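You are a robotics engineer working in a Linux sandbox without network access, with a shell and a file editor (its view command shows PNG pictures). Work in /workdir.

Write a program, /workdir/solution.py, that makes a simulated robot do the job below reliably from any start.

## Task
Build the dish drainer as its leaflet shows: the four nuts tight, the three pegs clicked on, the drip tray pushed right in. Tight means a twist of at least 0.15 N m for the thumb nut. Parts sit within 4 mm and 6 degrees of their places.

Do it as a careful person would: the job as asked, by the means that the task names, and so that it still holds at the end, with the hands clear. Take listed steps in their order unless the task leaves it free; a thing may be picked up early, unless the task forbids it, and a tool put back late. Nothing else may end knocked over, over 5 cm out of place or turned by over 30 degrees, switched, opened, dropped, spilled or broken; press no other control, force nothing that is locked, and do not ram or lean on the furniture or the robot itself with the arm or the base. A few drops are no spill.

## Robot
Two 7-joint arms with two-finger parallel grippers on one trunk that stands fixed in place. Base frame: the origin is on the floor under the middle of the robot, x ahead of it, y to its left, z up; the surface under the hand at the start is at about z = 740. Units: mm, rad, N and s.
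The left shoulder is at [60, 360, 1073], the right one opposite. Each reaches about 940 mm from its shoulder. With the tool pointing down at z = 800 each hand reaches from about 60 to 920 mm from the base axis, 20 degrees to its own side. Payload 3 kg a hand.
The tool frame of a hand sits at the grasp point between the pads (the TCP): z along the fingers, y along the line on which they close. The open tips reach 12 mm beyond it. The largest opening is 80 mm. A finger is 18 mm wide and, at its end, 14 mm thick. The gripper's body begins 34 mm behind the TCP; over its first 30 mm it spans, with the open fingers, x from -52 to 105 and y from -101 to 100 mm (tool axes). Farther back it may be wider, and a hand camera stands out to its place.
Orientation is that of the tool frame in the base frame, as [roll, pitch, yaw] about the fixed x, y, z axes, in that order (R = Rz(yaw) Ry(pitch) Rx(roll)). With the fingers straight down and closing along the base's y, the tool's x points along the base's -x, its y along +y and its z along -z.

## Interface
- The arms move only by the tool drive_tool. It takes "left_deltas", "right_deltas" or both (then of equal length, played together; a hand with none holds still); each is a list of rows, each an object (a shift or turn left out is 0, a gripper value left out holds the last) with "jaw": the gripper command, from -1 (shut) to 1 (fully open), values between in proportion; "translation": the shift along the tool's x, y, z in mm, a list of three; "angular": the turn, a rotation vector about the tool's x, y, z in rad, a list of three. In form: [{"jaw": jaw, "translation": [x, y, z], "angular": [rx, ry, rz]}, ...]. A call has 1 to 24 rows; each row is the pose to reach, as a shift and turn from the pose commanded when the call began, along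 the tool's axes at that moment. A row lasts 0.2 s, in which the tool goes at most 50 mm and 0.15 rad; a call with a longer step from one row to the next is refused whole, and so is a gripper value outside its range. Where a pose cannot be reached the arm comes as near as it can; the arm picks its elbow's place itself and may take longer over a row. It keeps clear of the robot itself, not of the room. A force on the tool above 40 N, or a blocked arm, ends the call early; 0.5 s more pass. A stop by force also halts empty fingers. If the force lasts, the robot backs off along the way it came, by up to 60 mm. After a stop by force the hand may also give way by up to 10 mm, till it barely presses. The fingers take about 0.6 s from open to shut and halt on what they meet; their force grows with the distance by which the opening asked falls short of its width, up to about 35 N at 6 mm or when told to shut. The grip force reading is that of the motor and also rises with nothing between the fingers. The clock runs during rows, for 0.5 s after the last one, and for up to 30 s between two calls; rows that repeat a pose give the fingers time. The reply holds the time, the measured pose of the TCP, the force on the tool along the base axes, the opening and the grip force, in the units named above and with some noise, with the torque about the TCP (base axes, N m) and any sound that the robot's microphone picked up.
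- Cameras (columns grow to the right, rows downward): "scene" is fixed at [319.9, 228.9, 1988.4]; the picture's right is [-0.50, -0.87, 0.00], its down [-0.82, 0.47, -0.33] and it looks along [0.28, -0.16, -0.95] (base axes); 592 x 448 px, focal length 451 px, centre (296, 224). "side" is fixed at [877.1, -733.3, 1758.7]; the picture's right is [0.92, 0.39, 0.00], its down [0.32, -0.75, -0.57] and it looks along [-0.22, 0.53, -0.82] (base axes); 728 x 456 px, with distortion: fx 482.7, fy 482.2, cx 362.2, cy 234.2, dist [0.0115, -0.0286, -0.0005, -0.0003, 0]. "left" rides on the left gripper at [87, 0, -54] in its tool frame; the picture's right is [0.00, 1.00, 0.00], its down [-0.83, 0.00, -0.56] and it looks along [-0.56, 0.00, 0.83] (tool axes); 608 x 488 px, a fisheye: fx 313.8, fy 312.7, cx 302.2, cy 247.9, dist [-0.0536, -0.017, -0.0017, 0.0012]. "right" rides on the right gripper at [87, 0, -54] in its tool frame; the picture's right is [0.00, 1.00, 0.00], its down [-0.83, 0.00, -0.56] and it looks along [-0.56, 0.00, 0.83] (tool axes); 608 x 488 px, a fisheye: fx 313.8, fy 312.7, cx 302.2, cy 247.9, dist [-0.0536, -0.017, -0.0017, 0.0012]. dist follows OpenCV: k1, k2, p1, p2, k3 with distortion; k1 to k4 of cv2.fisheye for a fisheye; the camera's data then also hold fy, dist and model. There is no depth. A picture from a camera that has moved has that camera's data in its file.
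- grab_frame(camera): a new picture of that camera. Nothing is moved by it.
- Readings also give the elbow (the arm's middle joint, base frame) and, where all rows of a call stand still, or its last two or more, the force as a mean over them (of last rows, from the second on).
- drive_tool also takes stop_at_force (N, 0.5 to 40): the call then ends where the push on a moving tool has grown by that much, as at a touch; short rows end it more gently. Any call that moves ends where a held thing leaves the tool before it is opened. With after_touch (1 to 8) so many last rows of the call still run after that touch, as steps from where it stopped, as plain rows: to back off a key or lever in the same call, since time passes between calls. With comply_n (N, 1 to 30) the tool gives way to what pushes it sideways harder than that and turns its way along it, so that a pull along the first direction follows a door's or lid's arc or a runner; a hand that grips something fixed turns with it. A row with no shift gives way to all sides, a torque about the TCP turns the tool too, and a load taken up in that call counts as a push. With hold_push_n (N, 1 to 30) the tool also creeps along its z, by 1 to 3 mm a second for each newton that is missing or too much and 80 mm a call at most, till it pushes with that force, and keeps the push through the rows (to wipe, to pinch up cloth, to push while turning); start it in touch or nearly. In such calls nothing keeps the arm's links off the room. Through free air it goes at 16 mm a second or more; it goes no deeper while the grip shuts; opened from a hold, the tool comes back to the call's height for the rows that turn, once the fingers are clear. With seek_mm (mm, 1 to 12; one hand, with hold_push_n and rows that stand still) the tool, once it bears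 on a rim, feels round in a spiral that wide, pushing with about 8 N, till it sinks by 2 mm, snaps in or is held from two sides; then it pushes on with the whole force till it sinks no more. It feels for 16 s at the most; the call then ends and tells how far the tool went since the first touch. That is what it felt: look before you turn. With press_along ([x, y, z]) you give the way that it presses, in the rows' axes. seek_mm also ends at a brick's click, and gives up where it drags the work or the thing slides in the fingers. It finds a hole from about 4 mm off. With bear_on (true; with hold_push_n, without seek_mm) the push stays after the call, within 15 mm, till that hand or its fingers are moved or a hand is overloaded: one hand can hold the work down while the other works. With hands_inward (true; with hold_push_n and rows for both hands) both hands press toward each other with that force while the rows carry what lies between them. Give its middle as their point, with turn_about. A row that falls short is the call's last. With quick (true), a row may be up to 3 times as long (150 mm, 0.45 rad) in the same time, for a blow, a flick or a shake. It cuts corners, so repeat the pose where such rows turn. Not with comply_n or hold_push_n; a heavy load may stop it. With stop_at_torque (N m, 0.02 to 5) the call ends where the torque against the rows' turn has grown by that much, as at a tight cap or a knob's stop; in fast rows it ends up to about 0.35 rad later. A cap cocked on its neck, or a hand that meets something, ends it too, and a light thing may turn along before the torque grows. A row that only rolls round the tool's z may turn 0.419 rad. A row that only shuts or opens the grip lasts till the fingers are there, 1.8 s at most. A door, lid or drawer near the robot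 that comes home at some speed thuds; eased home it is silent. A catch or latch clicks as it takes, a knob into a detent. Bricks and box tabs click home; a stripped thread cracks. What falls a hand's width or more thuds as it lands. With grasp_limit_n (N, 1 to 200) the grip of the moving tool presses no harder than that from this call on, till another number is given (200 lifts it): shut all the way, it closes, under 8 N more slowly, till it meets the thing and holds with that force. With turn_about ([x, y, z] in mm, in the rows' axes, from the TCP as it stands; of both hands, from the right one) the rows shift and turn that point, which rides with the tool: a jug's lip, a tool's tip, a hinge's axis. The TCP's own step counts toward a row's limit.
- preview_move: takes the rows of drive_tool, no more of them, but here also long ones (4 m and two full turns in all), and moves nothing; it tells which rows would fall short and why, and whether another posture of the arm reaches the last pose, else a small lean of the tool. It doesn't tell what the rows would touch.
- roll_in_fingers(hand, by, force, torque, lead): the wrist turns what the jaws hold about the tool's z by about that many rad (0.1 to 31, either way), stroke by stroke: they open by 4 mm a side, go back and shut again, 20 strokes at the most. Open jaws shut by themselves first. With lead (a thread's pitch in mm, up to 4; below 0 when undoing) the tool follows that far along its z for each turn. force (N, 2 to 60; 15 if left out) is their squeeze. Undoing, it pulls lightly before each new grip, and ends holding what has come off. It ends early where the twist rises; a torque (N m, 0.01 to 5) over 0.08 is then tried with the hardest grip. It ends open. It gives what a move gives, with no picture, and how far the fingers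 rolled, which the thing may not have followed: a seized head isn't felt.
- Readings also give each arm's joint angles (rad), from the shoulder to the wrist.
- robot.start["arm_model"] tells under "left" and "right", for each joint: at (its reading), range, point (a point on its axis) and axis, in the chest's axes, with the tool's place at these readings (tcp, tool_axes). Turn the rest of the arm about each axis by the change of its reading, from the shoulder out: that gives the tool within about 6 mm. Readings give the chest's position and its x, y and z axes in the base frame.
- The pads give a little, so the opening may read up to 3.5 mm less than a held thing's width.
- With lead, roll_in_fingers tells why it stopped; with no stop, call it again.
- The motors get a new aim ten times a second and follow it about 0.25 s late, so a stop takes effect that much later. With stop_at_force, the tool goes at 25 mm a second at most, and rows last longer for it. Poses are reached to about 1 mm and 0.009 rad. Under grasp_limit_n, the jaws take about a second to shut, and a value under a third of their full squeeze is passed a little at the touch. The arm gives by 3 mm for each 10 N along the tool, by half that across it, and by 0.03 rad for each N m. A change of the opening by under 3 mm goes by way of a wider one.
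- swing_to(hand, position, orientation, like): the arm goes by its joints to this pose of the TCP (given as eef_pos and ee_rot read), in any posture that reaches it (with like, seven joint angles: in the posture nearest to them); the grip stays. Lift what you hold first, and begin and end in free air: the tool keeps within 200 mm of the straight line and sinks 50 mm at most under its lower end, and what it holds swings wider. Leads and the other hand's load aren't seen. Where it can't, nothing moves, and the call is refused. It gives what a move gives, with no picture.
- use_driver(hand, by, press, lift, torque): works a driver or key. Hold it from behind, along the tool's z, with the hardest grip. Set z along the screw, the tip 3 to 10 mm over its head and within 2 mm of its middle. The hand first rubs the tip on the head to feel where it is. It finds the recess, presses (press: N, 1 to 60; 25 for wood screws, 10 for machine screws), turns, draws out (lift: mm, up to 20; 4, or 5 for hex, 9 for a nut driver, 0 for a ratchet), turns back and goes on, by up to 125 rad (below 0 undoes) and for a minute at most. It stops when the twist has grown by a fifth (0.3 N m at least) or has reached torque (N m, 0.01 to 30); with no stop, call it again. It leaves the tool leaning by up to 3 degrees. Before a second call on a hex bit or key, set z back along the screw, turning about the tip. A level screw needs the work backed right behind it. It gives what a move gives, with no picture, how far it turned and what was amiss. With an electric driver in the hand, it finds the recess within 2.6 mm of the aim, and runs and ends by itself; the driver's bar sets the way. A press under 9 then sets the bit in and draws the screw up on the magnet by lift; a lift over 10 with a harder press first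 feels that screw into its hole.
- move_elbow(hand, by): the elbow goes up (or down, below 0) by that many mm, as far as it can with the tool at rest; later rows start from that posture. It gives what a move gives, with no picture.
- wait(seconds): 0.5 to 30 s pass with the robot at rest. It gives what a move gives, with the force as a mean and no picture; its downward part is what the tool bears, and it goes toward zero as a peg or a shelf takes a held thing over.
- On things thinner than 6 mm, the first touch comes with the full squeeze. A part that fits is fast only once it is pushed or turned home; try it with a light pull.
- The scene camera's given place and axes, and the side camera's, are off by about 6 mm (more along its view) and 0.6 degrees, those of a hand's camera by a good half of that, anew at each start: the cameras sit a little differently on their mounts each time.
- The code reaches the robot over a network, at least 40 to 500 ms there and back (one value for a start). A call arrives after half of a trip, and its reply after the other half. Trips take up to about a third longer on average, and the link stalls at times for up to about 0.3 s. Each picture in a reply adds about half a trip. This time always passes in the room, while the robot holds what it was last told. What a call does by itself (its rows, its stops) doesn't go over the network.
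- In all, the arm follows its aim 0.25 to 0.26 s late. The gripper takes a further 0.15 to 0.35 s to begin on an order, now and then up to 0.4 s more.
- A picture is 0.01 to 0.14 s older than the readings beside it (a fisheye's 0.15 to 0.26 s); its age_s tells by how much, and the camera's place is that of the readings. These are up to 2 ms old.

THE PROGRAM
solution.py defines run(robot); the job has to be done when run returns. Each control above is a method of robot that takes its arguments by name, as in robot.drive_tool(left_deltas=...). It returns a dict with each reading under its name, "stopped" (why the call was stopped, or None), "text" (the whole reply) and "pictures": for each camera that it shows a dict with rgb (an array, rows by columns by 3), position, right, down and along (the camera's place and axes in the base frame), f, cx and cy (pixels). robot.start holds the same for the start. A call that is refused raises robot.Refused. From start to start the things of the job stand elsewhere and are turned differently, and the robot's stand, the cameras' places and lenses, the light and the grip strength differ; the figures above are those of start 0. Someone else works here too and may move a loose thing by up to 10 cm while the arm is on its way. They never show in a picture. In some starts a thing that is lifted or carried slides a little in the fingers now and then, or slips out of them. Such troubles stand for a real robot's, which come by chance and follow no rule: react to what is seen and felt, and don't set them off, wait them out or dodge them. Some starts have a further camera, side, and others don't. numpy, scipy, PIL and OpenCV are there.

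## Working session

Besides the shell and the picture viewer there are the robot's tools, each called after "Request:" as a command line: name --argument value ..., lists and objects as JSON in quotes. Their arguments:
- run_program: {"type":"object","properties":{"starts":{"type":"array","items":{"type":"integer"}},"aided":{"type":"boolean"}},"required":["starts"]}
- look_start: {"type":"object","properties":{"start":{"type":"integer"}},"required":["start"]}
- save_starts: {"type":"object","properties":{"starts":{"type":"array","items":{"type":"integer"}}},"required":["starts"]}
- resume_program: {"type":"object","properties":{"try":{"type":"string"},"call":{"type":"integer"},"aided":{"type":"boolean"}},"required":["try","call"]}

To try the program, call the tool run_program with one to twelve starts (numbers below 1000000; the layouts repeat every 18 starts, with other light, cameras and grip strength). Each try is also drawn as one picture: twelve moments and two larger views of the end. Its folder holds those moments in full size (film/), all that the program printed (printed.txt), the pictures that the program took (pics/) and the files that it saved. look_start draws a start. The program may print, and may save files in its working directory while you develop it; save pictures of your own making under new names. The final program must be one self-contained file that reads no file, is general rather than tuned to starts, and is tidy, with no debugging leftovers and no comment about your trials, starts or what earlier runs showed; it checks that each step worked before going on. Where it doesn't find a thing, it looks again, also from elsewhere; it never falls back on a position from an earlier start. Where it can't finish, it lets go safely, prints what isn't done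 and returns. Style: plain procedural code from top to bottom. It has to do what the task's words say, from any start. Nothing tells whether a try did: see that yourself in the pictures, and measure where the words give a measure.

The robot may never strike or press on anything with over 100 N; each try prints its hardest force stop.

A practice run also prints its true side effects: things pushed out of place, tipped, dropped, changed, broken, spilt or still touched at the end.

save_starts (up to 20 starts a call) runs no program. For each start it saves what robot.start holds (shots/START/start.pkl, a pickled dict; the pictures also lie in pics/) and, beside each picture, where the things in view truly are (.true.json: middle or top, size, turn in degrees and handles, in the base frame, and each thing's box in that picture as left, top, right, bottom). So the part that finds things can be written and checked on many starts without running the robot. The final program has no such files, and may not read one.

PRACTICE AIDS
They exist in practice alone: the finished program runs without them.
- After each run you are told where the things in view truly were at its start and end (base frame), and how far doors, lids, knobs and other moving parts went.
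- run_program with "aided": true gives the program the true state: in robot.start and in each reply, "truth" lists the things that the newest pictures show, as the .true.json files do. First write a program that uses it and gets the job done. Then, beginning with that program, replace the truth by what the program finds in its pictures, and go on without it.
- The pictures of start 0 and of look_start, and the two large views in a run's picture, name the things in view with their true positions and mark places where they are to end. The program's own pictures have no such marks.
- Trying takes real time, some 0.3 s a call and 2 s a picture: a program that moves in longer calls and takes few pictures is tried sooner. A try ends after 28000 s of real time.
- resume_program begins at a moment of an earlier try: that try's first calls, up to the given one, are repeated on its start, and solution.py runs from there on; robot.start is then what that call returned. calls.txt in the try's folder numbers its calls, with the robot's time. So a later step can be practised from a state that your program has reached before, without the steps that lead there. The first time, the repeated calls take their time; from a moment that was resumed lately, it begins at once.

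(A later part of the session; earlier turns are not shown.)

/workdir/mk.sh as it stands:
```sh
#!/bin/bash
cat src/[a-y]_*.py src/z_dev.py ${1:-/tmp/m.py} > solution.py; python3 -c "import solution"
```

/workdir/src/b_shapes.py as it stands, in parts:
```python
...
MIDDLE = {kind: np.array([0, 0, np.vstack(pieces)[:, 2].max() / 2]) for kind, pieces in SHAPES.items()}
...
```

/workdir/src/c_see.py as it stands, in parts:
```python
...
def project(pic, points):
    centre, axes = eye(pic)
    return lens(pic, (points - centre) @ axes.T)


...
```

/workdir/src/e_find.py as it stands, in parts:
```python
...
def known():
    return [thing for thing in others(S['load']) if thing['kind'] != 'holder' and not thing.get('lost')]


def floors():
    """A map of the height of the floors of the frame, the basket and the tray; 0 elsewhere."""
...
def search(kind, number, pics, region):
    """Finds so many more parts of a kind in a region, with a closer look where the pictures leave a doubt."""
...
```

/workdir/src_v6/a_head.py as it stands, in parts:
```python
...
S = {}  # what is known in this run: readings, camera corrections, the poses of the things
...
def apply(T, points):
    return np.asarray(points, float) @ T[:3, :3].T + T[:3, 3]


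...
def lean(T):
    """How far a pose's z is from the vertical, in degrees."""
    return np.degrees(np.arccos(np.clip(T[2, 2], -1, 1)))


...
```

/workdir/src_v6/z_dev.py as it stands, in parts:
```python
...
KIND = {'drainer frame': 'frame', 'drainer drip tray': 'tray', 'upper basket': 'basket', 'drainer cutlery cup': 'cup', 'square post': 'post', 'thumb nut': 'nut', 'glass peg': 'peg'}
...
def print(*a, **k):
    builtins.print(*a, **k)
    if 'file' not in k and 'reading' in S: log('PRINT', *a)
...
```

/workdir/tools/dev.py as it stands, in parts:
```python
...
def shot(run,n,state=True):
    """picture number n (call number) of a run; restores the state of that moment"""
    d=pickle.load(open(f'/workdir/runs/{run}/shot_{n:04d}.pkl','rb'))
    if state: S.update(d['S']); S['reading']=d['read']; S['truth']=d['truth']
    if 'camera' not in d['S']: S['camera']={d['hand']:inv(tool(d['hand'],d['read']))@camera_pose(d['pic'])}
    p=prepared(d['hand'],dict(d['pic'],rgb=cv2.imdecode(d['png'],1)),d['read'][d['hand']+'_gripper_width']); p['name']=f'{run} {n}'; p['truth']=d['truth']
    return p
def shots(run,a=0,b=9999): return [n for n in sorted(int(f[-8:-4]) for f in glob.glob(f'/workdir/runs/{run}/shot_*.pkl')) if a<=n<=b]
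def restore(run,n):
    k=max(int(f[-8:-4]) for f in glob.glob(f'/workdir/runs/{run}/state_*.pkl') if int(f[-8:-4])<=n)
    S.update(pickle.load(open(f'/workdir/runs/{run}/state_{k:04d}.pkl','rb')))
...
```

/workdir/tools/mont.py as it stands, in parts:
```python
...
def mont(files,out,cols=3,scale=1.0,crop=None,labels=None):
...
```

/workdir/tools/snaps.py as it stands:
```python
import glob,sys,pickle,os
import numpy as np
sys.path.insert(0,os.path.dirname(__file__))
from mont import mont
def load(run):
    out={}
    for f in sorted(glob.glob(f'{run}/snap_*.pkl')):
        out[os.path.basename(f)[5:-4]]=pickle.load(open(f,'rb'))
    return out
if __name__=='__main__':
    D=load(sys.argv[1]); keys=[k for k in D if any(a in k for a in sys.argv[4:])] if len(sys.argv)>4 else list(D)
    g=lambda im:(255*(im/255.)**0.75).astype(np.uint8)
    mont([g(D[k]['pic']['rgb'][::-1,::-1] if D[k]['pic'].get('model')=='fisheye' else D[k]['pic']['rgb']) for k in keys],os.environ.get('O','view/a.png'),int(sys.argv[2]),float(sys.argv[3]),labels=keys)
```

Request:
run_program --starts '[2008,2003,1003,1008,2009,2006]' --aided true

```text
start 2008: the program ran to its end; ended at 371 s after 152 calls; force stops 0; side effects: none; picture: runs/035_start2008/film.png
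truly, at the start (base frame, mm): drainer frame middle [736.0, 56.0, 776.0], turned 2.0 degrees; drainer drip tray middle [415.0, 489.0, 760.0], turned -88.0 degrees; square post middle [639.0, -195.0, 831.0], turned -90.0 degrees; square post middle [639.0, -285.0, 831.0], turned -90.0 degrees; square post middle [719.0, -195.0, 831.0], turned -90.0 degrees; square post middle [719.0, -285.0, 831.0], turned -90.0 degrees; upper basket middle [655.0, 499.0, 774.0], turned -88.0 degrees; drainer cutlery cup middle [517.0, -305.0, 798.0], turned 10.0 degrees; thumb nut middle [415.0, -83.0, 749.0], turned -102.0 degrees; thumb nut middle [294.0, -202.0, 753.0], turned -90.0 degrees; thumb nut middle [389.0, -253.0, 757.0], turned 106.0 degrees; thumb nut middle [332.0, -385.0, 757.0], turned -86.0 degrees; glass peg middle [447.0, -78.0, 750.0], turned -80.0 degrees; glass peg middle [456.0, -205.0, 779.0], turned -134.0 degrees; glass peg middle [422.0, -336.0, 779.0], turned -66.0 degrees; parts board middle [539.0, -265.0, 759.0], turned -90.0 degrees
truly, at the end (base frame, mm): drainer frame middle [569.0, 27.0, 776.0], turned -90.0 degrees; drainer drip tray middle [415.0, 489.0, 760.0], turned -88.0 degrees; square post middle [639.0, -195.0, 831.0], turned -90.0 degrees; square post middle [639.0, -285.0, 831.0], turned -90.0 degrees; square post middle [719.0, -195.0, 831.0], turned -90.0 degrees; square post middle [719.0, -285.0, 831.0], turned -90.0 degrees; upper basket middle [655.0, 499.0, 774.0], turned -88.0 degrees; drainer cutlery cup middle [517.0, -305.0, 798.0], turned 10.0 degrees; thumb nut middle [374.0, -173.0, 757.0], turned -72.0 degrees; thumb nut middle [294.0, -202.0, 753.0], turned -90.0 degrees; thumb nut middle [389.0, -253.0, 757.0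], turned 106.0 degrees; thumb nut middle [332.0, -385.0, 757.0], turned -86.0 degrees; glass peg middle [323.0, -291.0, 757.0], turned -46.0 degrees; glass peg middle [456.0, -205.0, 779.0], turned -134.0 degrees; glass peg middle [422.0, -336.0, 779.0], turned -66.0 degrees; parts board middle [539.0, -265.0, 759.0], turned -90.0 degrees
Not done: 1 x tray, 1 x cup, 4 x post, 1 x basket, 4 x nut, 3 x peg.

start 2003: the program ran to its end; ended at 237 s after 115 calls; force stops 0; side effects: none; picture: runs/035_start2003/film.png
truly, at the start (base frame, mm): drainer frame middle [730.0, -44.0, 776.0], turned 19.0 degrees; drainer drip tray middle [389.0, 383.0, 760.0], turned 68.0 degrees; square post middle [627.0, -309.0, 831.0], turned -91.0 degrees; square post middle [625.0, -399.0, 831.0], turned -91.0 degrees; square post middle [707.0, -311.0, 831.0], turned -91.0 degrees; square post middle [705.0, -401.0, 831.0], turned -91.0 degrees; upper basket middle [645.0, 355.0, 774.0], turned -93.0 degrees; drainer cutlery cup middle [846.0, -327.0, 790.0], turned 127.0 degrees; thumb nut middle [357.0, -127.0, 749.0], turned -100.0 degrees; thumb nut middle [304.0, -345.0, 757.0], turned 88.0 degrees; thumb nut middle [286.0, -390.0, 754.0], turned 158.0 degrees; thumb nut middle [375.0, -469.0, 757.0], turned -47.0 degrees; glass peg middle [459.0, -323.0, 779.0], turned -74.0 degrees; glass peg middle [462.0, -385.0, 779.0], turned 104.0 degrees; glass peg middle [466.0, -462.0, 779.0], turned -171.0 degrees; parts board middle [525.0, -377.0, 759.0], turned -91.0 degrees
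truly, at the end (base frame, mm): drainer frame middle [567.0, -69.0, 776.0], turned -90.0 degrees; drainer drip tray middle [389.0, 383.0, 760.0], turned 68.0 degrees; square post middle [627.0, -309.0, 831.0], turned -91.0 degrees; square post middle [625.0, -399.0, 831.0], turned -91.0 degrees; square post middle [707.0, -311.0, 831.0], turned -91.0 degrees; square post middle [705.0, -401.0, 831.0], turned -91.0 degrees; upper basket middle [645.0, 355.0, 774.0], turned -93.0 degrees; drainer cutlery cup middle [846.0, -327.0, 790.0], turned 127.0 degrees; thumb nut middle [540.0, -420.0, 757.0], turned -175.0 degrees; thumb nut middle [304.0, -345.0, 757.0], turned 88.0 degrees; thumb nut middle [286.0, -390.0, 754.0], turned 158.0 degrees; thumb nut middle [375.0, -469.0, 757.0], turned -47.0 degrees; glass peg middle [459.0, -323.0, 779.0], turned -74.0 degrees; glass peg middle [462.0, -385.0, 779.0], turned 104.0 degrees; glass peg middle [466.0, -462.0, 779.0], turned -171.0 degrees; parts board middle [525.0, -377.0, 759.0], turned -91.0 degrees
Not done: 1 x tray, 1 x cup, 4 x post, 1 x basket, 4 x nut, 3 x peg.

start 1003: the program ran to its end; ended at 260 s after 103 calls; force stops 0; side effects: none; picture: runs/035_start1003/film.png
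truly, at the start (base frame, mm): drainer frame middle [616.0, 94.0, 776.0], turned 7.0 degrees; drainer drip tray middle [369.0, 443.0, 760.0], turned -91.0 degrees; square post middle [639.0, -195.0, 831.0], turned -90.0 degrees; square post middle [639.0, -285.0, 831.0], turned -90.0 degrees; square post middle [719.0, -195.0, 831.0], turned -90.0 degrees; square post middle [719.0, -285.0, 831.0], turned -90.0 degrees; upper basket middle [623.0, 538.0, 774.0], turned -78.0 degrees; drainer cutlery cup middle [715.0, -87.0, 790.0], turned 178.0 degrees; thumb nut middle [381.0, -193.0, 757.0], turned 147.0 degrees; thumb nut middle [330.0, -244.0, 757.0], turned -92.0 degrees; thumb nut middle [271.0, -261.0, 749.0], turned 114.0 degrees; thumb nut middle [326.0, -441.0, 749.0], turned 154.0 degrees; glass peg middle [468.0, -112.0, 771.0], turned 145.0 degrees; glass peg middle [412.0, -243.0, 779.0], turned -131.0 degrees; glass peg middle [419.0, -333.0, 779.0], turned -15.0 degrees; parts board middle [539.0, -265.0, 759.0], turned -90.0 degrees
truly, at the end (base frame, mm): drainer frame middle [546.0, 28.0, 776.0], turned -90.0 degrees; drainer drip tray middle [369.0, 443.0, 760.0], turned -91.0 degrees; square post middle [639.0, -195.0, 831.0], turned -90.0 degrees; square post middle [639.0, -285.0, 831.0], turned -90.0 degrees; square post middle [719.0, -195.0, 831.0], turned -90.0 degrees; square post middle [719.0, -285.0, 831.0], turned -90.0 degrees; upper basket middle [623.0, 538.0, 774.0], turned -78.0 degrees; drainer cutlery cup middle [715.0, -87.0, 790.0], turned 178.0 degrees; thumb nut middle [381.0, -193.0, 757.0], turned 147.0 degrees; thumb nut middle [330.0, -244.0, 757.0], turned -92.0 degrees; thumb nut middle [271.0, -261.0,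 749.0], turned 114.0 degrees; thumb nut middle [326.0, -441.0, 749.0], turned 154.0 degrees; glass peg middle [504.0, -336.0, 779.0], turned 161.0 degrees; glass peg middle [412.0, -243.0, 779.0], turned -131.0 degrees; glass peg middle [419.0, -333.0, 779.0], turned -15.0 degrees; parts board middle [539.0, -265.0, 759.0], turned -90.0 degrees
Not done: 1 x tray, 1 x cup, 4 x post, 1 x basket, 4 x nut, 3 x peg.

start 1008: the program ran to its end; ended at 283 s after 140 calls; force stops 0; side effects: none; picture: runs/035_start1008/film.png
truly, at the start (base frame, mm): drainer frame middle [677.0, 50.0, 776.0], turned 3.0 degrees; drainer drip tray middle [568.0, 375.0, 760.0], turned -111.0 degrees; square post middle [839.0, -295.0, 831.0], turned -90.0 degrees; square post middle [839.0, -385.0, 831.0], turned -90.0 degrees; square post middle [919.0, -295.0, 831.0], turned -90.0 degrees; square post middle [919.0, -385.0, 831.0], turned -90.0 degrees; upper basket middle [859.0, 391.0, 774.0], turned -92.0 degrees; drainer cutlery cup middle [637.0, -522.0, 794.0], turned -84.0 degrees; thumb nut middle [612.0, -152.0, 749.0], turned 13.0 degrees; thumb nut middle [489.0, -345.0, 749.0], turned -39.0 degrees; thumb nut middle [559.0, -395.0, 757.0], turned -90.0 degrees; thumb nut middle [550.0, -566.0, 749.0], turned 132.0 degrees; glass peg middle [596.0, -247.0, 779.0], turned -118.0 degrees; glass peg middle [610.0, -368.0, 779.0], turned 28.0 degrees; glass peg middle [639.0, -430.0, 779.0], turned -90.0 degrees
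truly, at the end (base frame, mm): drainer frame middle [702.0, -42.0, 776.0], turned -81.0 degrees; drainer drip tray middle [568.0, 375.0, 760.0], turned -111.0 degrees; square post middle [839.0, -295.0, 831.0], turned -90.0 degrees; square post middle [839.0, -385.0, 831.0], turned -90.0 degrees; square post middle [919.0, -295.0, 831.0], turned -90.0 degrees; square post middle [919.0, -385.0, 831.0], turned -90.0 degrees; upper basket middle [859.0, 391.0, 774.0], turned -92.0 degrees; drainer cutlery cup middle [637.0, -522.0, 794.0], turned -84.0 degrees; thumb nut middle [523.0, -274.0, 757.0], turned -47.0 degrees; thumb nut middle [489.0, -345.0, 749.0], turned -39.0 degrees; thumb nut middle [559.0, -395.0, 757.0], turned -90.0 degrees; thumb nut middle [550.0, -566.0, 749.0], turned 132.0 degrees; glass peg middle [596.0, -247.0, 779.0], turned -118.0 degrees; glass peg middle [610.0, -368.0, 779.0], turned 28.0 degrees; glass peg middle [639.0, -430.0, 779.0], turned -90.0 degrees; parts board middle [739.0, -365.0, 759.0], turned -90.0 degrees
Not done: 1 x tray, 1 x cup, 4 x post, 1 x basket, 4 x nut, 3 x peg.

start 2009: the program ran to its end; ended at 234 s after 114 calls; force stops 0; side effects: none; picture: runs/035_start2009/film.png
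truly, at the start (base frame, mm): drainer frame middle [685.0, -100.0, 776.0], turned -10.0 degrees; drainer drip tray middle [448.0, 346.0, 760.0], turned -94.0 degrees; square post middle [689.0, -345.0, 831.0], turned -90.0 degrees; square post middle [689.0, -435.0, 831.0], turned -90.0 degrees; square post middle [769.0, -345.0, 831.0], turned -90.0 degrees; square post middle [769.0, -435.0, 831.0], turned -90.0 degrees; upper basket middle [689.0, 330.0, 774.0], turned -94.0 degrees; drainer cutlery cup middle [795.0, -521.0, 798.0], turned 66.0 degrees; thumb nut middle [414.0, -199.0, 749.0], turned 144.0 degrees; thumb nut middle [337.0, -350.0, 749.0], turned -175.0 degrees; thumb nut middle [383.0, -443.0, 757.0], turned -169.0 degrees; thumb nut middle [391.0, -583.0, 749.0], turned -179.0 degrees; glass peg middle [416.0, -368.0, 779.0], turned -54.0 degrees; glass peg middle [510.0, -393.0, 779.0], turned 50.0 degrees; glass peg middle [416.0, -497.0, 779.0], turned 123.0 degrees; parts board middle [589.0, -415.0, 759.0], turned -90.0 degrees
truly, at the end (base frame, mm): drainer frame middle [570.0, -111.0, 776.0], turned -90.0 degrees; drainer drip tray middle [448.0, 346.0, 760.0], turned -94.0 degrees; square post middle [689.0, -345.0, 831.0], turned -90.0 degrees; square post middle [689.0, -435.0, 831.0], turned -90.0 degrees; square post middle [769.0, -345.0, 831.0], turned -90.0 degrees; square post middle [769.0, -435.0, 831.0], turned -90.0 degrees; upper basket middle [689.0, 330.0, 774.0], turned -94.0 degrees; drainer cutlery cup middle [795.0, -521.0, 798.0], turned 66.0 degrees; thumb nut middle [516.0, -476.0, 757.0], turned 128.0 degrees; thumb nut middle [337.0, -350.0, 749.0], turned -175.0 degrees; thumb nut middle [383.0,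 -443.0, 757.0], turned -169.0 degrees; thumb nut middle [391.0, -583.0, 749.0], turned -179.0 degrees; glass peg middle [416.0, -368.0, 779.0], turned -54.0 degrees; glass peg middle [510.0, -393.0, 779.0], turned 50.0 degrees; glass peg middle [416.0, -497.0, 779.0], turned 123.0 degrees; parts board middle [589.0, -415.0, 759.0], turned -90.0 degrees
Not done: 1 x tray, 1 x cup, 4 x post, 1 x basket, 4 x nut, 3 x peg.

start 2006: the program ran to its end; ended at 206 s after 93 calls; force stops 0; side effects: none; picture: runs/035_start2006/film.png
truly, at the start (base frame, mm): drainer frame middle [690.0, 51.0, 776.0], turned -5.0 degrees; drainer drip tray middle [479.0, 441.0, 760.0], turned -97.0 degrees; square post middle [739.0, -295.0, 831.0], turned -90.0 degrees; square post middle [739.0, -385.0, 831.0], turned -90.0 degrees; square post middle [819.0, -295.0, 831.0], turned -90.0 degrees; square post middle [819.0, -385.0, 831.0], turned -90.0 degrees; upper basket middle [759.0, 365.0, 774.0], turned -90.0 degrees; drainer cutlery cup middle [792.0, -131.0, 790.0], turned 55.0 degrees; thumb nut middle [393.0, -202.0, 749.0], turned -26.0 degrees; thumb nut middle [392.0, -361.0, 749.0], turned 139.0 degrees; thumb nut middle [449.0, -400.0, 757.0], turned -57.0 degrees; thumb nut middle [430.0, -542.0, 749.0], turned -6.0 degrees; glass peg middle [515.0, -296.0, 779.0], turned 167.0 degrees; glass peg middle [524.0, -340.0, 779.0], turned 140.0 degrees; glass peg middle [508.0, -408.0, 779.0], turned -27.0 degrees; parts board middle [639.0, 365.0, 744.0], turned -90.0 degrees
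truly, at the end (base frame, mm): drainer frame middle [570.0, -28.0, 776.0], turned -90.0 degrees; drainer drip tray middle [479.0, 441.0, 760.0], turned -97.0 degrees; square post middle [739.0, -295.0, 831.0], turned -90.0 degrees; square post middle [739.0, -385.0, 831.0], turned -90.0 degrees; square post middle [819.0, -295.0, 831.0], turned -90.0 degrees; square post middle [819.0, -385.0, 831.0], turned -90.0 degrees; upper basket middle [759.0, 365.0, 774.0], turned -90.0 degrees; drainer cutlery cup middle [792.0, -131.0, 790.0], turned 55.0 degrees; thumb nut middle [393.0, -202.0, 749.0], turned -26.0 degrees; thumb nut middle [392.0, -361.0, 749.0], turned 139.0 degrees; thumb nut middle [449.0, -400.0, 757.0], turned -57.0 degrees; thumb nut middle [430.0, -542.0, 749.0], turned -6.0 degrees; glass peg middle [515.0, -296.0, 779.0], turned 167.0 degrees; glass peg middle [524.0, -340.0, 779.0], turned 140.0 degrees; glass peg middle [508.0, -408.0, 779.0], turned -27.0 degrees; parts board middle [639.0, 365.0, 744.0], turned -90.0 degrees
Not done: 1 x tray, 1 x cup, 4 x post, 1 x basket, 4 x nut, 3 x peg.
```

```bash
cd /workdir; for r in runs/035_*; do echo == $r; sed -n '/ site /p;/closed .* frame/,$p' $r/dev.log | cut -c1-200; n=$(grep -o '#[0-9]*  closed [a-z]* frame' $r/dev.log | head -1 | tr -dc 0-9); python3 - $r $n <<'EOF'
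import sys,re
for l in open(sys.argv[1]+'/calls.log'):
    k=int(re.search(r'#(\d+)',l).group(1))
    if int(sys.argv[2])<k<=int(sys.argv[2])+9: print('    ',k,l.split()[3][:28],'STOP' in l,re.search(r'\[[^\[]*\] F .* w [\d.]+',l).group(0))
EOF
done
```

```text
== runs/035_start1003
 115.7 #48  site [545.   56.  740.3] y-90.0 t[0. 0.] ['peg']
 218.9 #90  closed right frame cost 0.2 pitch 12 w 4.0 path 0
 227.5 #92  regard [ 0.4 -1.3  1.4] r[-13.    0.1  -0. ] 0.93 ERR [0.6 0.5 0.2] y-0 tilt 48
 236.4 #95  regard [0.  0.1 0.2] r[ 1.5  0.1 -0. ] 0.97 ERR [0.1 0.3 0.4] y0 tilt 46
 260.0 #103  located frame [546.1  55.9 740.3] y-90.1 t[-0.  0.] 0.98 ERR [-0.  -0.5  0.3] y-0 tilt 0
 260.0 #103  PRINT Not done: 1 x tray, 1 x cup, 4 x post, 1 x basket, 4 x nut, 3 x peg.
     91 move<take<place_frame<<modul False [603.2  33.4 977.1] F [ 0.   0.2 -9.4] M [-0.45, -0.11, -0.03] w 8.5
     93 travel<put_down<place_frame< False [ 543.4   41.4 1052.2] F [ 0.2  0.2 -9.7] M [-0.41, 0.35, -0.02] w 8.4
     94 travel<put_down<place_frame< False [487.3  47.4 977.4] F [-0.4 -0.1 -8.9] M [-0.01, 0.47, 0.02] w 8.2
     96 move<stand_frame<put_down<pl False [544.2  46.9 911.9] F [ 0.4  0.2 -9.3] M [-0.03, 0.45, 0.01] w 8.2
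     97 stand_frame<put_down<place_f True [462.3  47.3 795.3] F [ 0.44 -1.59  3.65] M [-0.03, 0.44, 0.0] w 3.9
     98 grip<release<put_down<place_ False [463.1  47.5 795.1] F [-0.11  0.03 -0.87] M [0.0, -0.02, 0.03] w 28.2
     99 move<release<put_down<place_ False [452.5  47.7 844. ] F [ 0.3  0.6 -0.5] M [0.0, 0.0, 0.0] w 28.2
== runs/035_start1008
 155.7 #80  site [695.  -14.  740.2] y-81.0 t[0. 0.] ['nut']
 242.4 #122  closed right frame cost 0.1 pitch 12 w 3.6 path 0
 250.8 #124  regard [ 0.2 -1.1  0.3] r[2.2 0.3 0.1] 0.93 ERR [ 0.1 -1.1  0.9] y-0 tilt 33
 258.1 #128  regard [ 0.1 -0.3  0.1] r[ 0.5 -0.1 -0.1] 0.96 ERR [ 0.6 -1.   0. ] y0 tilt 32
 282.8 #140  located frame [697.3 -14.3 740.3] y-81.0 t[-0.1  0.1] 0.98 ERR [-0.3 -0.4  0.4] y-0 tilt 0
 282.8 #140  PRINT Not done: 1 x tray, 1 x cup, 4 x post, 1 x basket, 4 x nut, 3 x peg.
     123 move<take<place_frame<<modul False [661.5 -11.1 976.7] F [ 0.2  0.3 -9.5] M [-0.56, -0.06, -0.01] w 3.4
     125 travel<put_down<place_frame< False [649.7 -25.5 977.1] F [ 0.2  0.1 -8.9] M [-0.46, 0.42, 0.02] w 3.1
     126 put_down<place_frame<<module False [650.2 -25.7 977. ] F [-0.15  0.29 -9.19] M [-0.47, 0.44, 0.02] w 3.1
     127 travel<put_down<place_frame< False [639.2 -32.  977.5] F [-0.7 -0.5 -9. ] M [-0.1, 0.62, 0.0] w 3.1
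     129 move<stand_frame<put_down<pl False [659.4 -27.2 885.5] F [-1.5  0.4 -9.3] M [-0.09, 0.59, 0.04] w 3.0
     130 stand_frame<put_down<place_f False [616.6 -34.6 794.2] F [-0.47 -2.56  3.22] M [0.34, 0.73, 0.06] w 4.0
     131 grip<release<put_down<place_ False [616.6 -34.4 794.3] F [-0.52 -0.1  -0.88] M [-0.02, 0.0, -0.01] w 28.3
== runs/035_start2003
 116.4 #57  site [570.  -42.  740.7] y-90.0 t[0. 0.] ['nut']
 195.3 #100  closed right frame cost 0.3 pitch 12 w 4.2 path 0
 203.8 #102  regard [0.  1.4 1.8] r[12.2  0.2  0.1] 0.96 ERR [-0.3 -0.1  0.4] y-0 tilt 47
 213.7 #106  regard [ 0.  -0.3  0.8] r[-1.8 -0.2 -0. ] 0.96 ERR [-1.2 -0.1  1.7] y0 tilt 45
 237.2 #115  located frame [567.  -40.9 740.8] y-89.8 t[-0.  0.] 0.98 ERR [ 0.1 -0.4  0.8] y0 tilt 0
 237.2 #115  PRINT Not done: 1 x tray, 1 x cup, 4 x post, 1 x basket, 4 x nut, 3 x peg.
     101 move<take<place_frame<<modul False [692.1   6.  979. ] F [ 0.  -0.2 -9.9] M [0.4, 0.11, -0.01] w 8.4
     103 travel<put_down<place_frame< False [ 669.3   -2.6 1053. ] F [  0.9  -0.9 -10.2] M [0.56, -0.13, -0.06] w 8.9
     104 travel<put_down<place_frame< False [ 643.3  -33.3 1052.2] F [ 0.6 -0.2 -9.9] M [0.22, -0.38, 0.02] w 9.8
     105 travel<put_down<place_frame< False [627.  -50.3 976.9] F [ 0.6 -0.7 -9.4] M [-0.02, -0.42, -0.02] w 7.6
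     107 move<stand_frame<put_down<pl False [572.6 -51.1 911.1] F [-0.3 -0.5 -9. ] M [-0.06, -0.39, 0.0] w 7.6
     108 stand_frame<put_down<place_f True [650.8 -49.6 796.1] F [-0.1 -0.3 -7.2] M [0.03, -0.32, 0.01] w 4.2
     109 grip<release<put_down<place_ False [650.7 -49.6 796.4] F [-0.6  -0.33 -1.12] M [-0.02, -0.01, 0.0] w 28.0
== runs/035_start2006
 138.7 #66  site [570.    0.  740.2] y-90.0 t[0. 0.] []
 163.3 #77  closed right frame cost 0.4 pitch 12 w 4.0 path 0
 171.8 #79  regard [ 0.7 -1.7  2.3] r[-12.9  -0.    0. ] 0.95 ERR [ 0.3 -0.7  0.2] y-0 tilt 48
 181.0 #83  regard [0.  0.1 0. ] r[1.4 0.  0. ] 0.95 ERR [-0.8 -1.1  0.6] y0 tilt 47
 206.1 #93  located frame [570.2   0.  739.9] y-89.9 t[-0.1 -0.1] 0.99 ERR [ 0.2 -0.5 -0.1] y0 tilt 0
 206.1 #93  PRINT Not done: 1 x tray, 1 x cup, 4 x post, 1 x basket, 4 x nut, 3 x peg.
     78 move<take<place_frame<<modul False [664.6  -7.1 978.1] F [ 0.   0.1 -9.9] M [-0.46, 0.0, 0.03] w 8.6
     80 travel<put_down<place_frame< False [ 577.2   -6.1 1053. ] F [ 0.  -0.3 -9.1] M [-0.36, 0.37, 0.01] w 8.2
     81 put_down<place_frame<<module False [ 577.3   -6.5 1053. ] F [ 0.06  0.03 -9.54] M [-0.31, 0.38, 0.02] w 8.2
     82 travel<put_down<place_frame< False [511.1  -8.3 978.9] F [ 0.6  0.2 -9.2] M [-0.02, 0.47, -0.01] w 8.0
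     84 move<stand_frame<put_down<pl False [569.8  -6.9 913. ] F [ 0.2  0.3 -9.3] M [-0.04, 0.46, -0.01] w 8.0
     85 stand_frame<put_down<place_f False [487.3  -7.9 795.1] F [ 1.21 -2.47  0.52] M [0.22, 0.48, 0.1] w 4.1
     86 grip<release<put_down<place_ False [486.8  -8.  795.2] F [-0.31 -0.12 -0.91] M [0.01, 0.01, -0.01] w 28.3
== runs/035_start2008
 137.4 #59  site [570.  56. 740.] y-90.0 t[0. 0.] ['peg', 'nut']
 323.8 #136  closed left frame cost 0.3 pitch 12 w 4.1 path 0
 332.6 #138  regard [-0.5 -2.2  1.7] r[-8.4 -0.1  0. ] 0.93 ERR [ 0.9 -0.8  0. ] y-0 tilt 43
 342.0 #141  regard [-0.1  0.2  0.8] r[ 2.5 -0.9  0.2] 0.96 ERR [-0.6 -0.9  0.3] y1 tilt 41
 370.3 #152  located frame [568.8  55.1 740.1] y-90.3 t[ 0.1 -0.1] 0.99 ERR [-0.3 -0.4  0.1] y-0 tilt 0
 370.3 #152  PRINT Not done: 1 x tray, 1 x cup, 4 x post, 1 x basket, 4 x nut, 3 x peg.
     137 move<take<place_frame<<modul False [714.6 113.7 977.1] F [ 0.7  0.3 -9.4] M [0.43, -0.03, 0.02] w 6.9
     139 travel<put_down<place_frame< False [ 678.9  105.  1052.2] F [  0.1   0.  -10.2] M [0.33, -0.38, 0.04] w 6.9
     140 travel<put_down<place_frame< False [627.   46.7 977.9] F [-0.8 -0.3 -9.1] M [-0.04, -0.47, 0.0] w 6.2
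     142 move<stand_frame<put_down<pl False [584.8  48.7 903.7] F [-0.4 -0.1 -9. ] M [-0.02, -0.45, 0.03] w 6.2
     143 stand_frame<put_down<place_f True [652.4  47.1 794.7] F [-7.46  3.71  2.8 ] M [0.01, -0.44, -0.02] w 4.3
     144 grip<release<put_down<place_ False [652.4  47.1 794.8] F [-0.53  0.12 -0.8 ] M [-0.01, -0.01, -0.01] w 27.6
     145 move<release<put_down<place_ False [662.1  46.7 843.8] F [-0.2  0.7 -0.3] M [0.0, 0.0, 0.0] w 27.6
== runs/035_start2009
 123.3 #56  site [570.  -84.  740.5] y-90.0 t[0. 0.] ['nut']
 193.9 #98  closed right frame cost 0.3 pitch 12 w 3.7 path 0
 202.3 #100  regard [ 0.8 -1.3 -0.2] r[3.8 0.2 0. ] 0.95 ERR [ 0.3 -0.1  1.1] y-0 tilt 31
 210.3 #104  regard [ 0. -0. -0.] r[ 0. -0. -0.] 0.97 ERR [-0.5 -0.8  0.2] y-0 tilt 31
 233.9 #114  located frame [569.  -83.3 740.9] y-90.2 t[0.1 0. ] 0.96 ERR [-1.  -0.8  0.9] y-0 tilt 0
 233.9 #114  PRINT Not done: 1 x tray, 1 x cup, 4 x post, 1 x basket, 4 x nut, 3 x peg.
     99 move<take<place_frame<<modul False [ 655.5 -156.9  978. ] F [ 0.7 -0.6 -9.1] M [-0.59, 0.08, -0.01] w 2.9
     101 travel<put_down<place_frame< False [ 583.6 -123.2 1027. ] F [ 0.3 -0.4 -9.7] M [-0.5, 0.47, -0.06] w 2.9
     102 travel<put_down<place_frame< False [511.4 -90.4 977.1] F [ 0.   0.  -9.4] M [-0.1, 0.6, -0.06] w 2.9
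     103 put_down<place_frame<<module False [511.5 -90.4 976.8] F [ 0.23  0.06 -9.68] M [-0.03, 0.65, 0.01] w 2.9
     105 move<stand_frame<put_down<pl False [533.9 -93.9 883.2] F [ 0.8 -0.1 -9. ] M [-0.04, 0.63, 0.01] w 2.9
     106 stand_frame<put_down<place_f False [487.1 -91.4 793.5] F [ 1.51 -0.59 -1.71] M [-0.51, 0.79, -0.15] w 3.6
     107 grip<release<put_down<place_ False [486.3 -91.6 794.1] F [-0.26 -0.11 -2.04] M [-0.02, -0.02, 0.01] w 27.7
```

```bash
cd /workdir; ./mk.sh /tmp/m0.py; cp -r src src_v7; for r in 035_start2003 034_start2003 035_start1008 033_start1008; do echo $r $(head -75 runs/$r/calls.log | grep -c ' wait '); done; for s in 2000 2004 2006 2007 2010 2001 2002 2008; do echo == $s; grep -n -A4 'TEST DROP' runs/034_start$s/dev.log | tail -5 | cut -c1-150; grep 'FIND AGAIN' runs/034_start$s/dev.log | tr '\n' ' ' | cut -c1-300; echo; done; cat tools/fallen.py; cat tools/mont.py
```

```text
035_start2003 15
034_start2003 8
035_start1008 24
033_start1008 22
== 2000
59: 710.4 #267  TEST DROP ('post', 1) [ 741.1 -224.8  891.3] y151.1 t[ 4.4 -2.4]
60- 712.3 #268  TEXT "time_s: 712.3\nleft_eef_pos: [429.3, 422.0, 1329.0]\nleft_ee_rot: [3.141, 0.004, -3.136]\nleft_wrist_force: [0.2, -0.6, 0.2]\nle
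61- 712.3 #268  PRINT Setback: the post slipped out of the fingers.
62- 712.3 #268  RECOVER
63- 712.3 #268  FIND AGAIN post
 712.3 #268  FIND AGAIN post 1009.8 #340  FIND AGAIN post 1330.0 #408  FIND AGAIN post 1586.5 #485  FIND AGAIN post 1904.4 #563  FIND AGAIN post 

== 2004
45: 584.7 #239  TEST DROP ('post', 0) [ 606.1 -184.9  891.4] y83.3 t[-0.3 -0.4]
46- 587.3 #240  TEXT "time_s: 587.3\nleft_eef_pos: [429.5, 419.4, 1331.7]\nleft_ee_rot: [3.139, -0.002, -3.136]\nleft_wrist_force: [-0.2, -1.1, -0.3]\
47- 587.3 #240  PRINT Setback: the post slipped out of the fingers.
48- 587.3 #240  RECOVER
49- 587.3 #240  FIND AGAIN post
 587.3 #240  FIND AGAIN post  869.9 #310  FIND AGAIN post 1205.8 #389  FIND AGAIN post 1525.8 #463  FIND AGAIN post 1853.1 #542  FIND AGAIN post 

== 2006
60: 574.0 #263  TEST DROP ('post', 2) [ 693.7 -276.8  889.2] y70.8 t[0.1 0.4]
61- 575.6 #264  TEXT "time_s: 575.6\nleft_eef_pos: [432.3, 420.5, 1330.1]\nleft_ee_rot: [-3.14, -0.002, -3.14]\nleft_wrist_force: [-0.2, 0.4, -0.2]\nl
62- 575.6 #264  PRINT Setback: the post slipped out of the fingers.
63- 575.6 #264  RECOVER
64- 575.6 #264  FIND AGAIN post
 575.6 #264  FIND AGAIN post  866.8 #346  FIND AGAIN post 1164.8 #422  FIND AGAIN post 1480.7 #502  FIND AGAIN post 1802.5 #587  FIND AGAIN post 

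== 2007
63: 566.1 #274  TEST DROP ('post', 2) [ 674.9 -184.7  888.9] y-73.3 t[0.5 0.4]
64- 567.7 #275  TEXT "time_s: 567.7\nleft_eef_pos: [429.0, 419.7, 1329.3]\nleft_ee_rot: [3.14, 0.0, 3.14]\nleft_wrist_force: [-0.2, -0.7, 0.2]\nleft_m
65- 567.7 #275  PRINT Setback: the post slipped out of the fingers.
66- 567.7 #275  RECOVER
67- 567.7 #275  FIND AGAIN post
 567.7 #275  FIND AGAIN post  858.3 #352  FIND AGAIN post 1190.9 #431  FIND AGAIN post 1500.2 #506  FIND AGAIN post 1808.3 #584  FIND AGAIN post 

== 2010
61: 603.2 #256  TEST DROP ('post', 1) [ 648.9 -302.6  890.3] y22.4 t[-0.4  0.7]
62- 605.1 #257  TEXT "time_s: 605.1\nleft_eef_pos: [432.0, 419.7, 1330.5]\nleft_ee_rot: [3.141, 0.0, 3.14]\nleft_wrist_force: [-1.0, 0.8, -0.5]\nleft_
63- 605.1 #257  PRINT Setback: the post slipped out of the fingers.
64- 605.1 #257  RECOVER
65- 605.1 #257  FIND AGAIN post
 482.1 #196  FIND AGAIN post  605.1 #257  FIND AGAIN post 

== 2001
95: 923.3 #419  TEST DROP ('post', 3) [738.8 -52.2 891.4] y2.8 t[ 0.8 -0.1]
96- 925.1 #420  TEXT "time_s: 925.1\nleft_eef_pos: [430.9, 420.2, 1329.7]\nleft_ee_rot: [-3.14, 0.0, -3.14]\nleft_wrist_force: [-0.1, -0.6, -0.2]\nlef
97- 925.1 #420  PRINT Setback: the post slipped out of the fingers.
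98- 925.1 #420  RECOVER
99- 925.1 #420  FIND AGAIN post
 602.7 #283  FIND AGAIN post  925.1 #420  FIND AGAIN post 

== 2002
107:1156.4 #510  TEST DROP ('post', 3) [ 839.7 -219.7  981.9] y11.8 t[-53.3 -36.4]
108-1158.7 #511  TEXT "time_s: 1158.7\nleft_eef_pos: [430.8, 419.8, 1334.2]\nleft_ee_rot: [-3.14, 0.002, 3.14]\nleft_wrist_force: [0.3, -0.2, 0.2]\nle
109-1158.7 #511  PRINT Setback: the post slipped out of the fingers.
110-1158.7 #511  RECOVER
111-1160.6 #512  FIND AGAIN post
 642.9 #300  FIND AGAIN post 1016.4 #446  FIND AGAIN post 1160.6 #512  FIND AGAIN post 

== 2008
106:1087.8 #427  TEST DROP ('post', 3) [ 623.5 -193.9  889.3] y178.7 t[ 1.3 -1. ]
107-1089.8 #428  TEXT "time_s: 1089.8\nleft_eef_pos: [428.1, 420.3, 1331.3]\nleft_ee_rot: [-3.14, 0.0, 3.14]\nleft_wrist_force: [-1.0, 1.4, 0.3]\nleft
108-1089.8 #428  PRINT Setback: the post slipped out of the fingers.
109-1089.8 #428  RECOVER
110-1089.8 #428  FIND AGAIN post
 408.4 #141  FIND AGAIN frame  867.1 #331  FIND AGAIN post 1089.8 #428  FIND AGAIN post 

"""offline: random fallen posts; how many can be recovered by planning alone"""
import os; os.environ['OMP_NUM_THREADS']='1'; os.environ['OPENBLAS_NUM_THREADS']='1'
import sys,re; sys.path.insert(0,'/workdir/tools')
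from dev import *
import multiprocessing as mp
def cases():
    out=[]
    for s in range(1000,1012):
        run=f'033_start{s}'
        calls=[int(re.search(r'#(\d+)',l).group(1)) for l in open(f'/workdir/runs/{run}/dev.log') if '== fit_part post' in l]
        out+=[(run,c) for c in calls[:2 if s==1011 else 4]]
    return out
def setup(run,c,seed):
    restore(run,c); S['reading']=pickle.load(open(f'/workdir/runs/{run}/shot_{shots(run,c)[0]:04d}.pkl','rb'))['read']; S['tried']=[]
    rng=np.random.default_rng(seed); post=sorted(loose('post'),key=urgency)[0]
    free=[k for k in range(4) if k not in [t['seat'] for t in mounted('post')]]
    seat=spot(S['frame']['pose']@SEATS['post'][rng.choice(free)]); home=spot(post['pose'])
    obst=points_of(others(post))
    for _ in range(500):
        foot=home+(seat-home)*rng.uniform(0,0.8)+rng.normal(0,25,3); a=rng.uniform(0,360)
        flat=shift(*foot[:2],740)@turn(z=a)@shift(75)
        pts=apply(flat@FALLEN,cloud('post')); g=ground(pts)
        if on_map('off_table',pts).max()>0: continue
        share=(g>S['table']+4).mean()
        flat[2,3]=S['table']+BOARD*(share>0)
        if 0<share<0.5:
            ends=ground(apply(flat,[[-75,0,0],[92,0,0]])); flat=raised(flat,-3)@turn(y=-np.sign(ends[1]-ends[0])*3.5)
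        if footprints([S['frame']])[area(middle({'kind':'post','pose':flat@FALLEN})[None])].any(): continue
        if cdist(apply(flat@FALLEN,cloud('post')),obst).min()>3: break
    post.update(pose=flat@FALLEN,lost=False)
    return post,[SEATS['post'][k] for k in free]
G=solution.__dict__; steps=[]
def take(thing,paths):
    way=plan(thing,paths)
    if way: S['load']=thing
    return way
def put_down(goal): steps.append('aside '+S['load']['kind']); S['load']['pose']=goal; S['load']=None
_rake=rake
def rake2(post):
    a=post['pose']; r=_rake(post)
    if r: steps.append('rake %d mm %d deg'%(np.linalg.norm(middle(post)-apply(a,MIDDLE['post'])),apart(a,post['pose'])[1]))
    return r
G.update(take=take,put_down=put_down,travel=lambda *a,**k:None,move=lambda *a,**k:None,rake=rake2,log=lambda *a:None)
def chain(job):
    run,c,seed=job; post,seats=setup(run,c,seed); steps.clear(); t0=time.time(); first=post['pose']
    try:
        while 'seat' not in post:
            free=free_seats('post') if 'free_seats' in G else [k for k in range(4) if k not in [t['seat'] for t in mounted('post')]]
            way=fetch('post',[SEATS['post'][k] for k in free]); t=S['load']; S['load']=None
            t.update(seat=free[way['path']],pose=S['frame']['pose']@SEATS['post'][free[way['path']]]); steps.append('OK' if t is post else 'mount')
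    except Trouble as e: steps.append('FAIL')
    r=(job,list(steps),round(time.time()-t0),middle(dict(post,pose=first)).round())
    pickle.dump(S['things'],open('/tmp/fallen_%d.pkl'%seed,'wb'))
    print(*r,flush=True); return r
if __name__=='__main__':
    jobs=[(r,c,k+int(sys.argv[1])) for k,(r,c) in enumerate(cases())]
    if len(sys.argv)>2: jobs=[j for j in jobs if str(j[2]) in sys.argv[2:]]
    R=mp.Pool(os.cpu_count()).map(chain,jobs,1)
    print('ok',sum(r[1][-1:]==['OK'] for r in R),'of',len(R),'with rake',sum(r[1][-1:]==['OK'] and any('rake' in s for s in r[1]) for r in R))
import sys
from PIL import Image, ImageDraw
def mont(files,out,cols=3,scale=1.0,crop=None,labels=None):
    ims=[Image.open(f).convert('RGB') if isinstance(f,str) else Image.fromarray(f) for f in files]
    if crop: ims=[i.crop(crop) for i in ims]
    ims=[i.resize((int(i.width*scale),int(i.height*scale)),Image.LANCZOS) for i in ims]
    w=max(i.width for i in ims);h=max(i.height for i in ims)
    rows=(len(ims)+cols-1)//cols
    M=Image.new('RGB',(w*cols,h*rows))
    for k,i in enumerate(ims):
        M.paste(i,((k%cols)*w,(k//cols)*h))
        l=labels[k] if labels else (files[k][-32:] if isinstance(files[k],str) else str(k))
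        ImageDraw.Draw(M).text(((k%cols)*w+3,(k//cols)*h+3),l,fill=(255,255,0))
    M.save(out)
if __name__=='__main__':
    mont(sys.argv[4:],sys.argv[1],int(sys.argv[2]),float(sys.argv[3]))
```

```bash
cd /workdir; cat > /tmp/u3.py <<'EOF'
import os; os.environ['OMP_NUM_THREADS']='1'
import sys; sys.path.insert(0,'/workdir/tools')
from dev import *
ims=[];lab=[]
for s,n in ((2000,268),(2004,240),(2006,264),(2007,275),(2010,257)):
    run=f'034_start{s}'; restore(run,n)
    for k in shots(run,n)[:3]:
        p=shot(run,k)
        posts=[t for t in p['truth'] if 'post' in t['name'] and t['tilt']>5]
        c=project(p,np.array(posts[0]['centre'])) if posts else np.array([300,240.])
        im=(255*(p['rgb']/255.)**0.75).astype(np.uint8); x,y=np.clip(c-110,0,[608-220,488-220]).astype(int)
        ims.append(np.ascontiguousarray(im[y:y+220,x:x+220][::-1,::-1])); lab.append(f'{s} {k}')
    print(s,[{k:t[k] for k in t if k in('centre','tilt','yaw','size','foot_top_z')} for t in posts])
mont(ims,'view/lean.png',6,1.3,labels=lab)
EOF
python3 /tmp/u3.py
```

```text
2000 [{'centre': [723.0, -190.0, 812.0], 'size': [12.0, 12.0, 167.0], 'yaw': -91.0, 'tilt': 35, 'foot_top_z': [739.0, 886.0]}]
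2004 [{'centre': [600.0, -190.0, 789.0], 'size': [12.0, 12.0, 167.0], 'yaw': -98.0, 'tilt': 64, 'foot_top_z': [747.0, 830.0]}]
2006 [{'centre': [653.0, -200.0, 788.0], 'size': [12.0, 12.0, 167.0], 'yaw': 103.0, 'tilt': 65, 'foot_top_z': [747.0, 828.0]}]
2007 [{'centre': [723.0, -303.0, 841.0], 'size': [12.0, 12.0, 167.0], 'yaw': -88.0, 'tilt': 36, 'foot_top_z': [770.0, 912.0]}]
2010 [{'centre': [708.0, -214.0, 750.0], 'size': [12.0, 12.0, 167.0], 'yaw': 175.0, 'tilt': 93, 'foot_top_z': [739.0, 761.0]}]
```

View /workdir/view/lean.png

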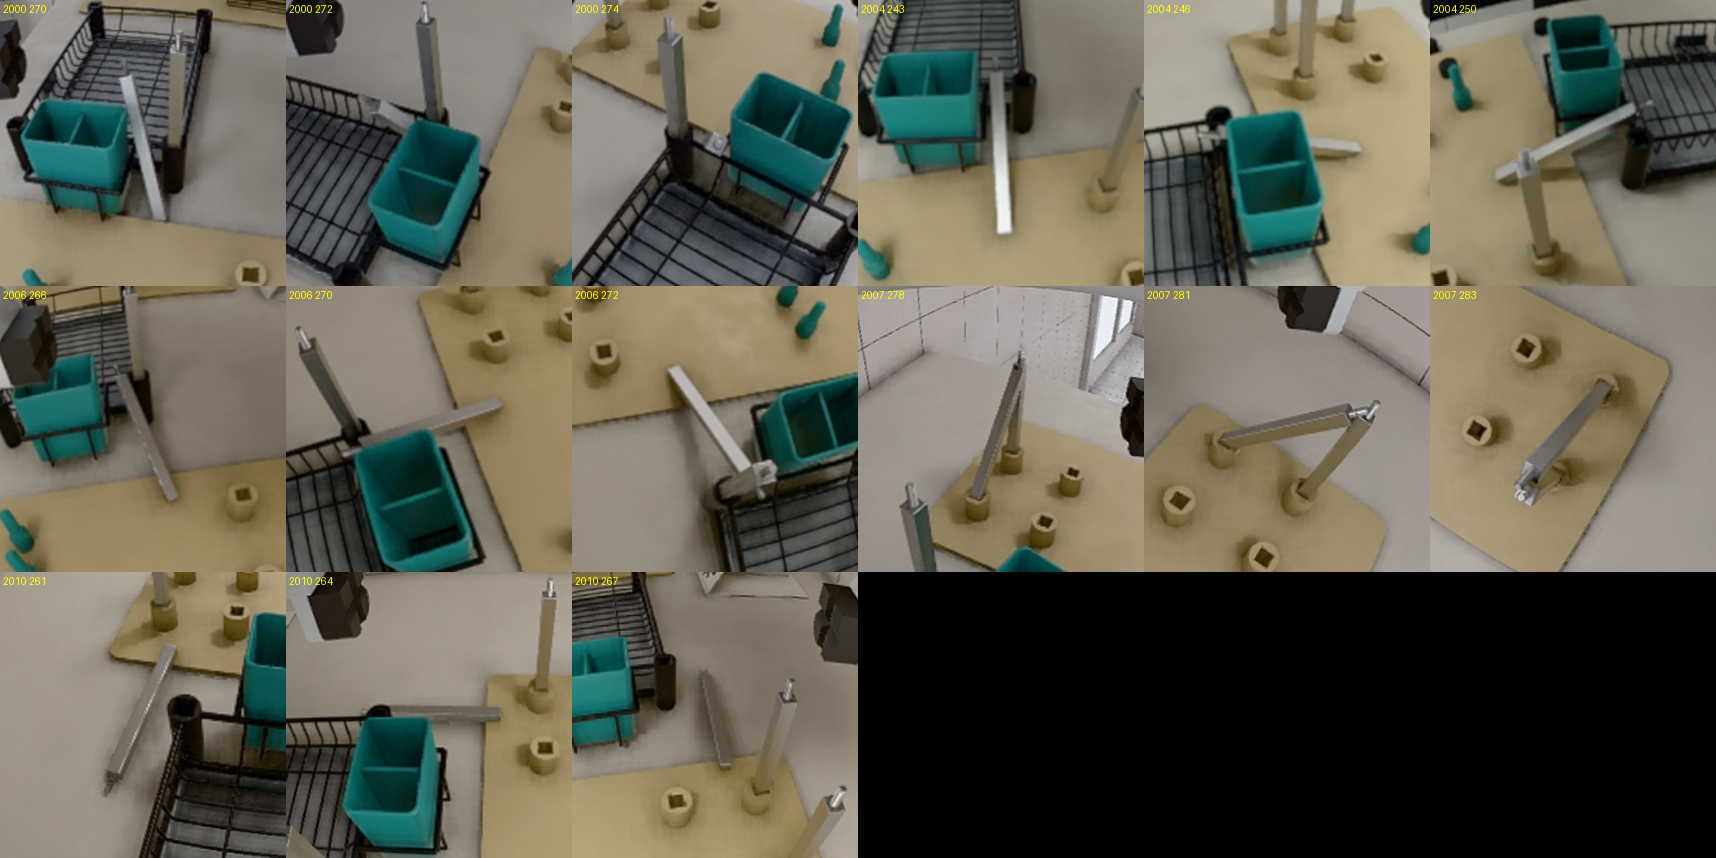

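```bash
cd /workdir; python3 -c "
import cv2,numpy,scipy; print(cv2.__version__,numpy.__version__,scipy.__version__); print(cv2.createLineSegmentDetector())"; cat > tools/cases.py <<'EOF'
import os; os.environ['OMP_NUM_THREADS']='1'; os.environ['OPENBLAS_NUM_THREADS']='1'
import sys,re; sys.path.insert(0,'/workdir/tools')
from dev import *
cv2.setNumThreads(1)
def cases(kind='post',pat='0[23]*'):
    """(run, first call, last call) of each first search for a lost part"""
    out=[]
    for d in sorted(glob.glob('/workdir/runs/'+pat)):
        if not os.path.exists(d+'/dev.log') or not glob.glob(d+'/state_*') or not glob.glob(d+'/shot_*'): continue
        L=[l for l in open(d+'/dev.log') if re.match(r' *[\d.]+ #\d+',l)]; prev=-9
        for i,l in enumerate(L):
            if 'FIND AGAIN '+kind in l:
                if 'nowhere' not in ''.join(L[i-3:i]):
                    num=lambda l:int(re.search(r'#(\d+)',l).group(1))
                    end=[num(m) for m in L[i+1:] if ' found ' in m or 'nowhere' in m]
                    out.append((os.path.basename(d),num(l),end[0] if end else 9999))
    return out
def enter(run,a,b,count=3):
    restore(run,a); N=shots(run,a,b)[:count]; pics=[shot(run,n) for n in N]
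    S['floors']=floors(); return pics
def unknown_truth(pics,kind='post'):
    K=[apply(t['pose'],MIDDLE[kind]) for t in known() if t['kind']==kind]
    for p in pics:
        for t in p['truth']:
            if KIND.get(t['name'])==kind and all(np.linalg.norm(k-t['centre'])>12 for k in K): return t
if __name__=='__main__':
    for c in cases():
        pics=enter(*c); t=unknown_truth(pics)
        print(c,len(shots(*c)),t and (t['centre'],t['tilt']))
EOF
python3 tools/cases.py
```

```text
4.12.0 2.3.5 1.16.1
< cv2.LineSegmentDetector 0x7fb289aa17d0>
('027_start18', 180, 227) 19 ([839.0, -295.0, 831.0], 0)
('028_start24', 282, 351) 27 ([597.0, 85.0, 861.0], 0)
('029_start37', 278, 286) 3 ([411.0, 49.0, 824.0], 0)
('029_start40', 285, 291) 3 ([612.0, -102.0, 861.0], 0)
('029_start51', 392, 486) 28 ([679.0, -237.0, 834.0], 7)
('029_start51', 659, 9999) 0 None
('029_start51', 659, 9999) 0 None
('030_start54', 335, 434) 27 ([533.0, -68.0, 746.0], 90)
('030_start56', 302, 387) 27 ([162.0, -71.0, 6.0], 90)
('030_start56', 645, 671) 10 ([162.0, -71.0, 6.0], 90)
('031_start57', 282, 293) 3 ([355.0, -16.0, 746.0], 90)
('031_start59', 278, 292) 5 ([416.0, -21.0, 746.0], 90)
('031_start60', 300, 314) 5 ([377.0, 101.0, 746.0], 90)
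('031_start64', 349, 361) 3 ([328.0, 77.0, 746.0], 90)
('032_start59', 337, 366) 12 ([390.0, -22.0, 746.0], 90)
('033_start1011', 257, 274) 7 None
('034_start2000', 268, 340) 27 ([723.0, -190.0, 812.0], 35)
('034_start2000', 485, 563) 28 ([723.0, -190.0, 812.0], 35)
('034_start2001', 283, 297) 5 ([616.0, -272.0, 754.0], 90)
('034_start2001', 420, 429) 3 ([730.0, 9.0, 746.0], 90)
('034_start2002', 300, 319) 7 ([706.0, -202.0, 751.0], 94)
('034_start2002', 446, 459) 4 ([583.0, -438.0, 754.0], 90)
('034_start2002', 512, 522) 3 ([669.0, -194.0, 751.0], 87)
('034_start2003', 229, 315) 27 ([490.0, -329.0, 754.0], 90)
('034_start2003', 408, 415) 3 ([597.0, -268.0, 831.0], 0)
('034_start2004', 240, 310) 27 ([600.0, -190.0, 789.0], 64)
('034_start2005', 244, 259) 7 ([593.0, -210.0, 754.0], 90)
('034_start2005', 325, 335) 6 ([606.0, -196.0, 754.0], 90)
('034_start2005', 445, 453) 4 ([602.0, -216.0, 754.0], 90)
('034_start2005', 487, 494) 3 ([625.0, -215.0, 754.0], 90)
('034_start2005', 528, 536) 3 ([719.0, -284.0, 831.0], 0)
('034_start2006', 264, 346) 27 ([653.0, -200.0, 788.0], 65)
('034_start2007', 275, 352) 27 ([723.0, -303.0, 841.0], 36)
('034_start2008', 331, 339) 3 ([646.0, -253.0, 831.0], 0)
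('034_start2008', 428, 449) 7 ([554.0, -180.0, 754.0], 90)
('034_start2009', 279, 286) 3 ([677.0, -292.0, 831.0], 0)
('034_start2009', 369, 383) 5 ([715.0, -223.0, 750.0], 93)
('034_start2009', 488, 510) 8 ([371.0, 63.0, 746.0], 90)
('034_start2010', 196, 210) 3 ([583.0, -400.0, 831.0], 0)
('034_start2010', 257, 9999) 25 ([708.0, -214.0, 750.0], 93)
('034_start2011', 272, 280) 3 ([644.0, -232.0, 831.0], 0)
('034_start2011', 322, 330) 3 ([685.0, 3.0, 746.0], 90)
('034_start2011', 391, 400) 4 ([722.0, -3.0, 746.0], 90)
```

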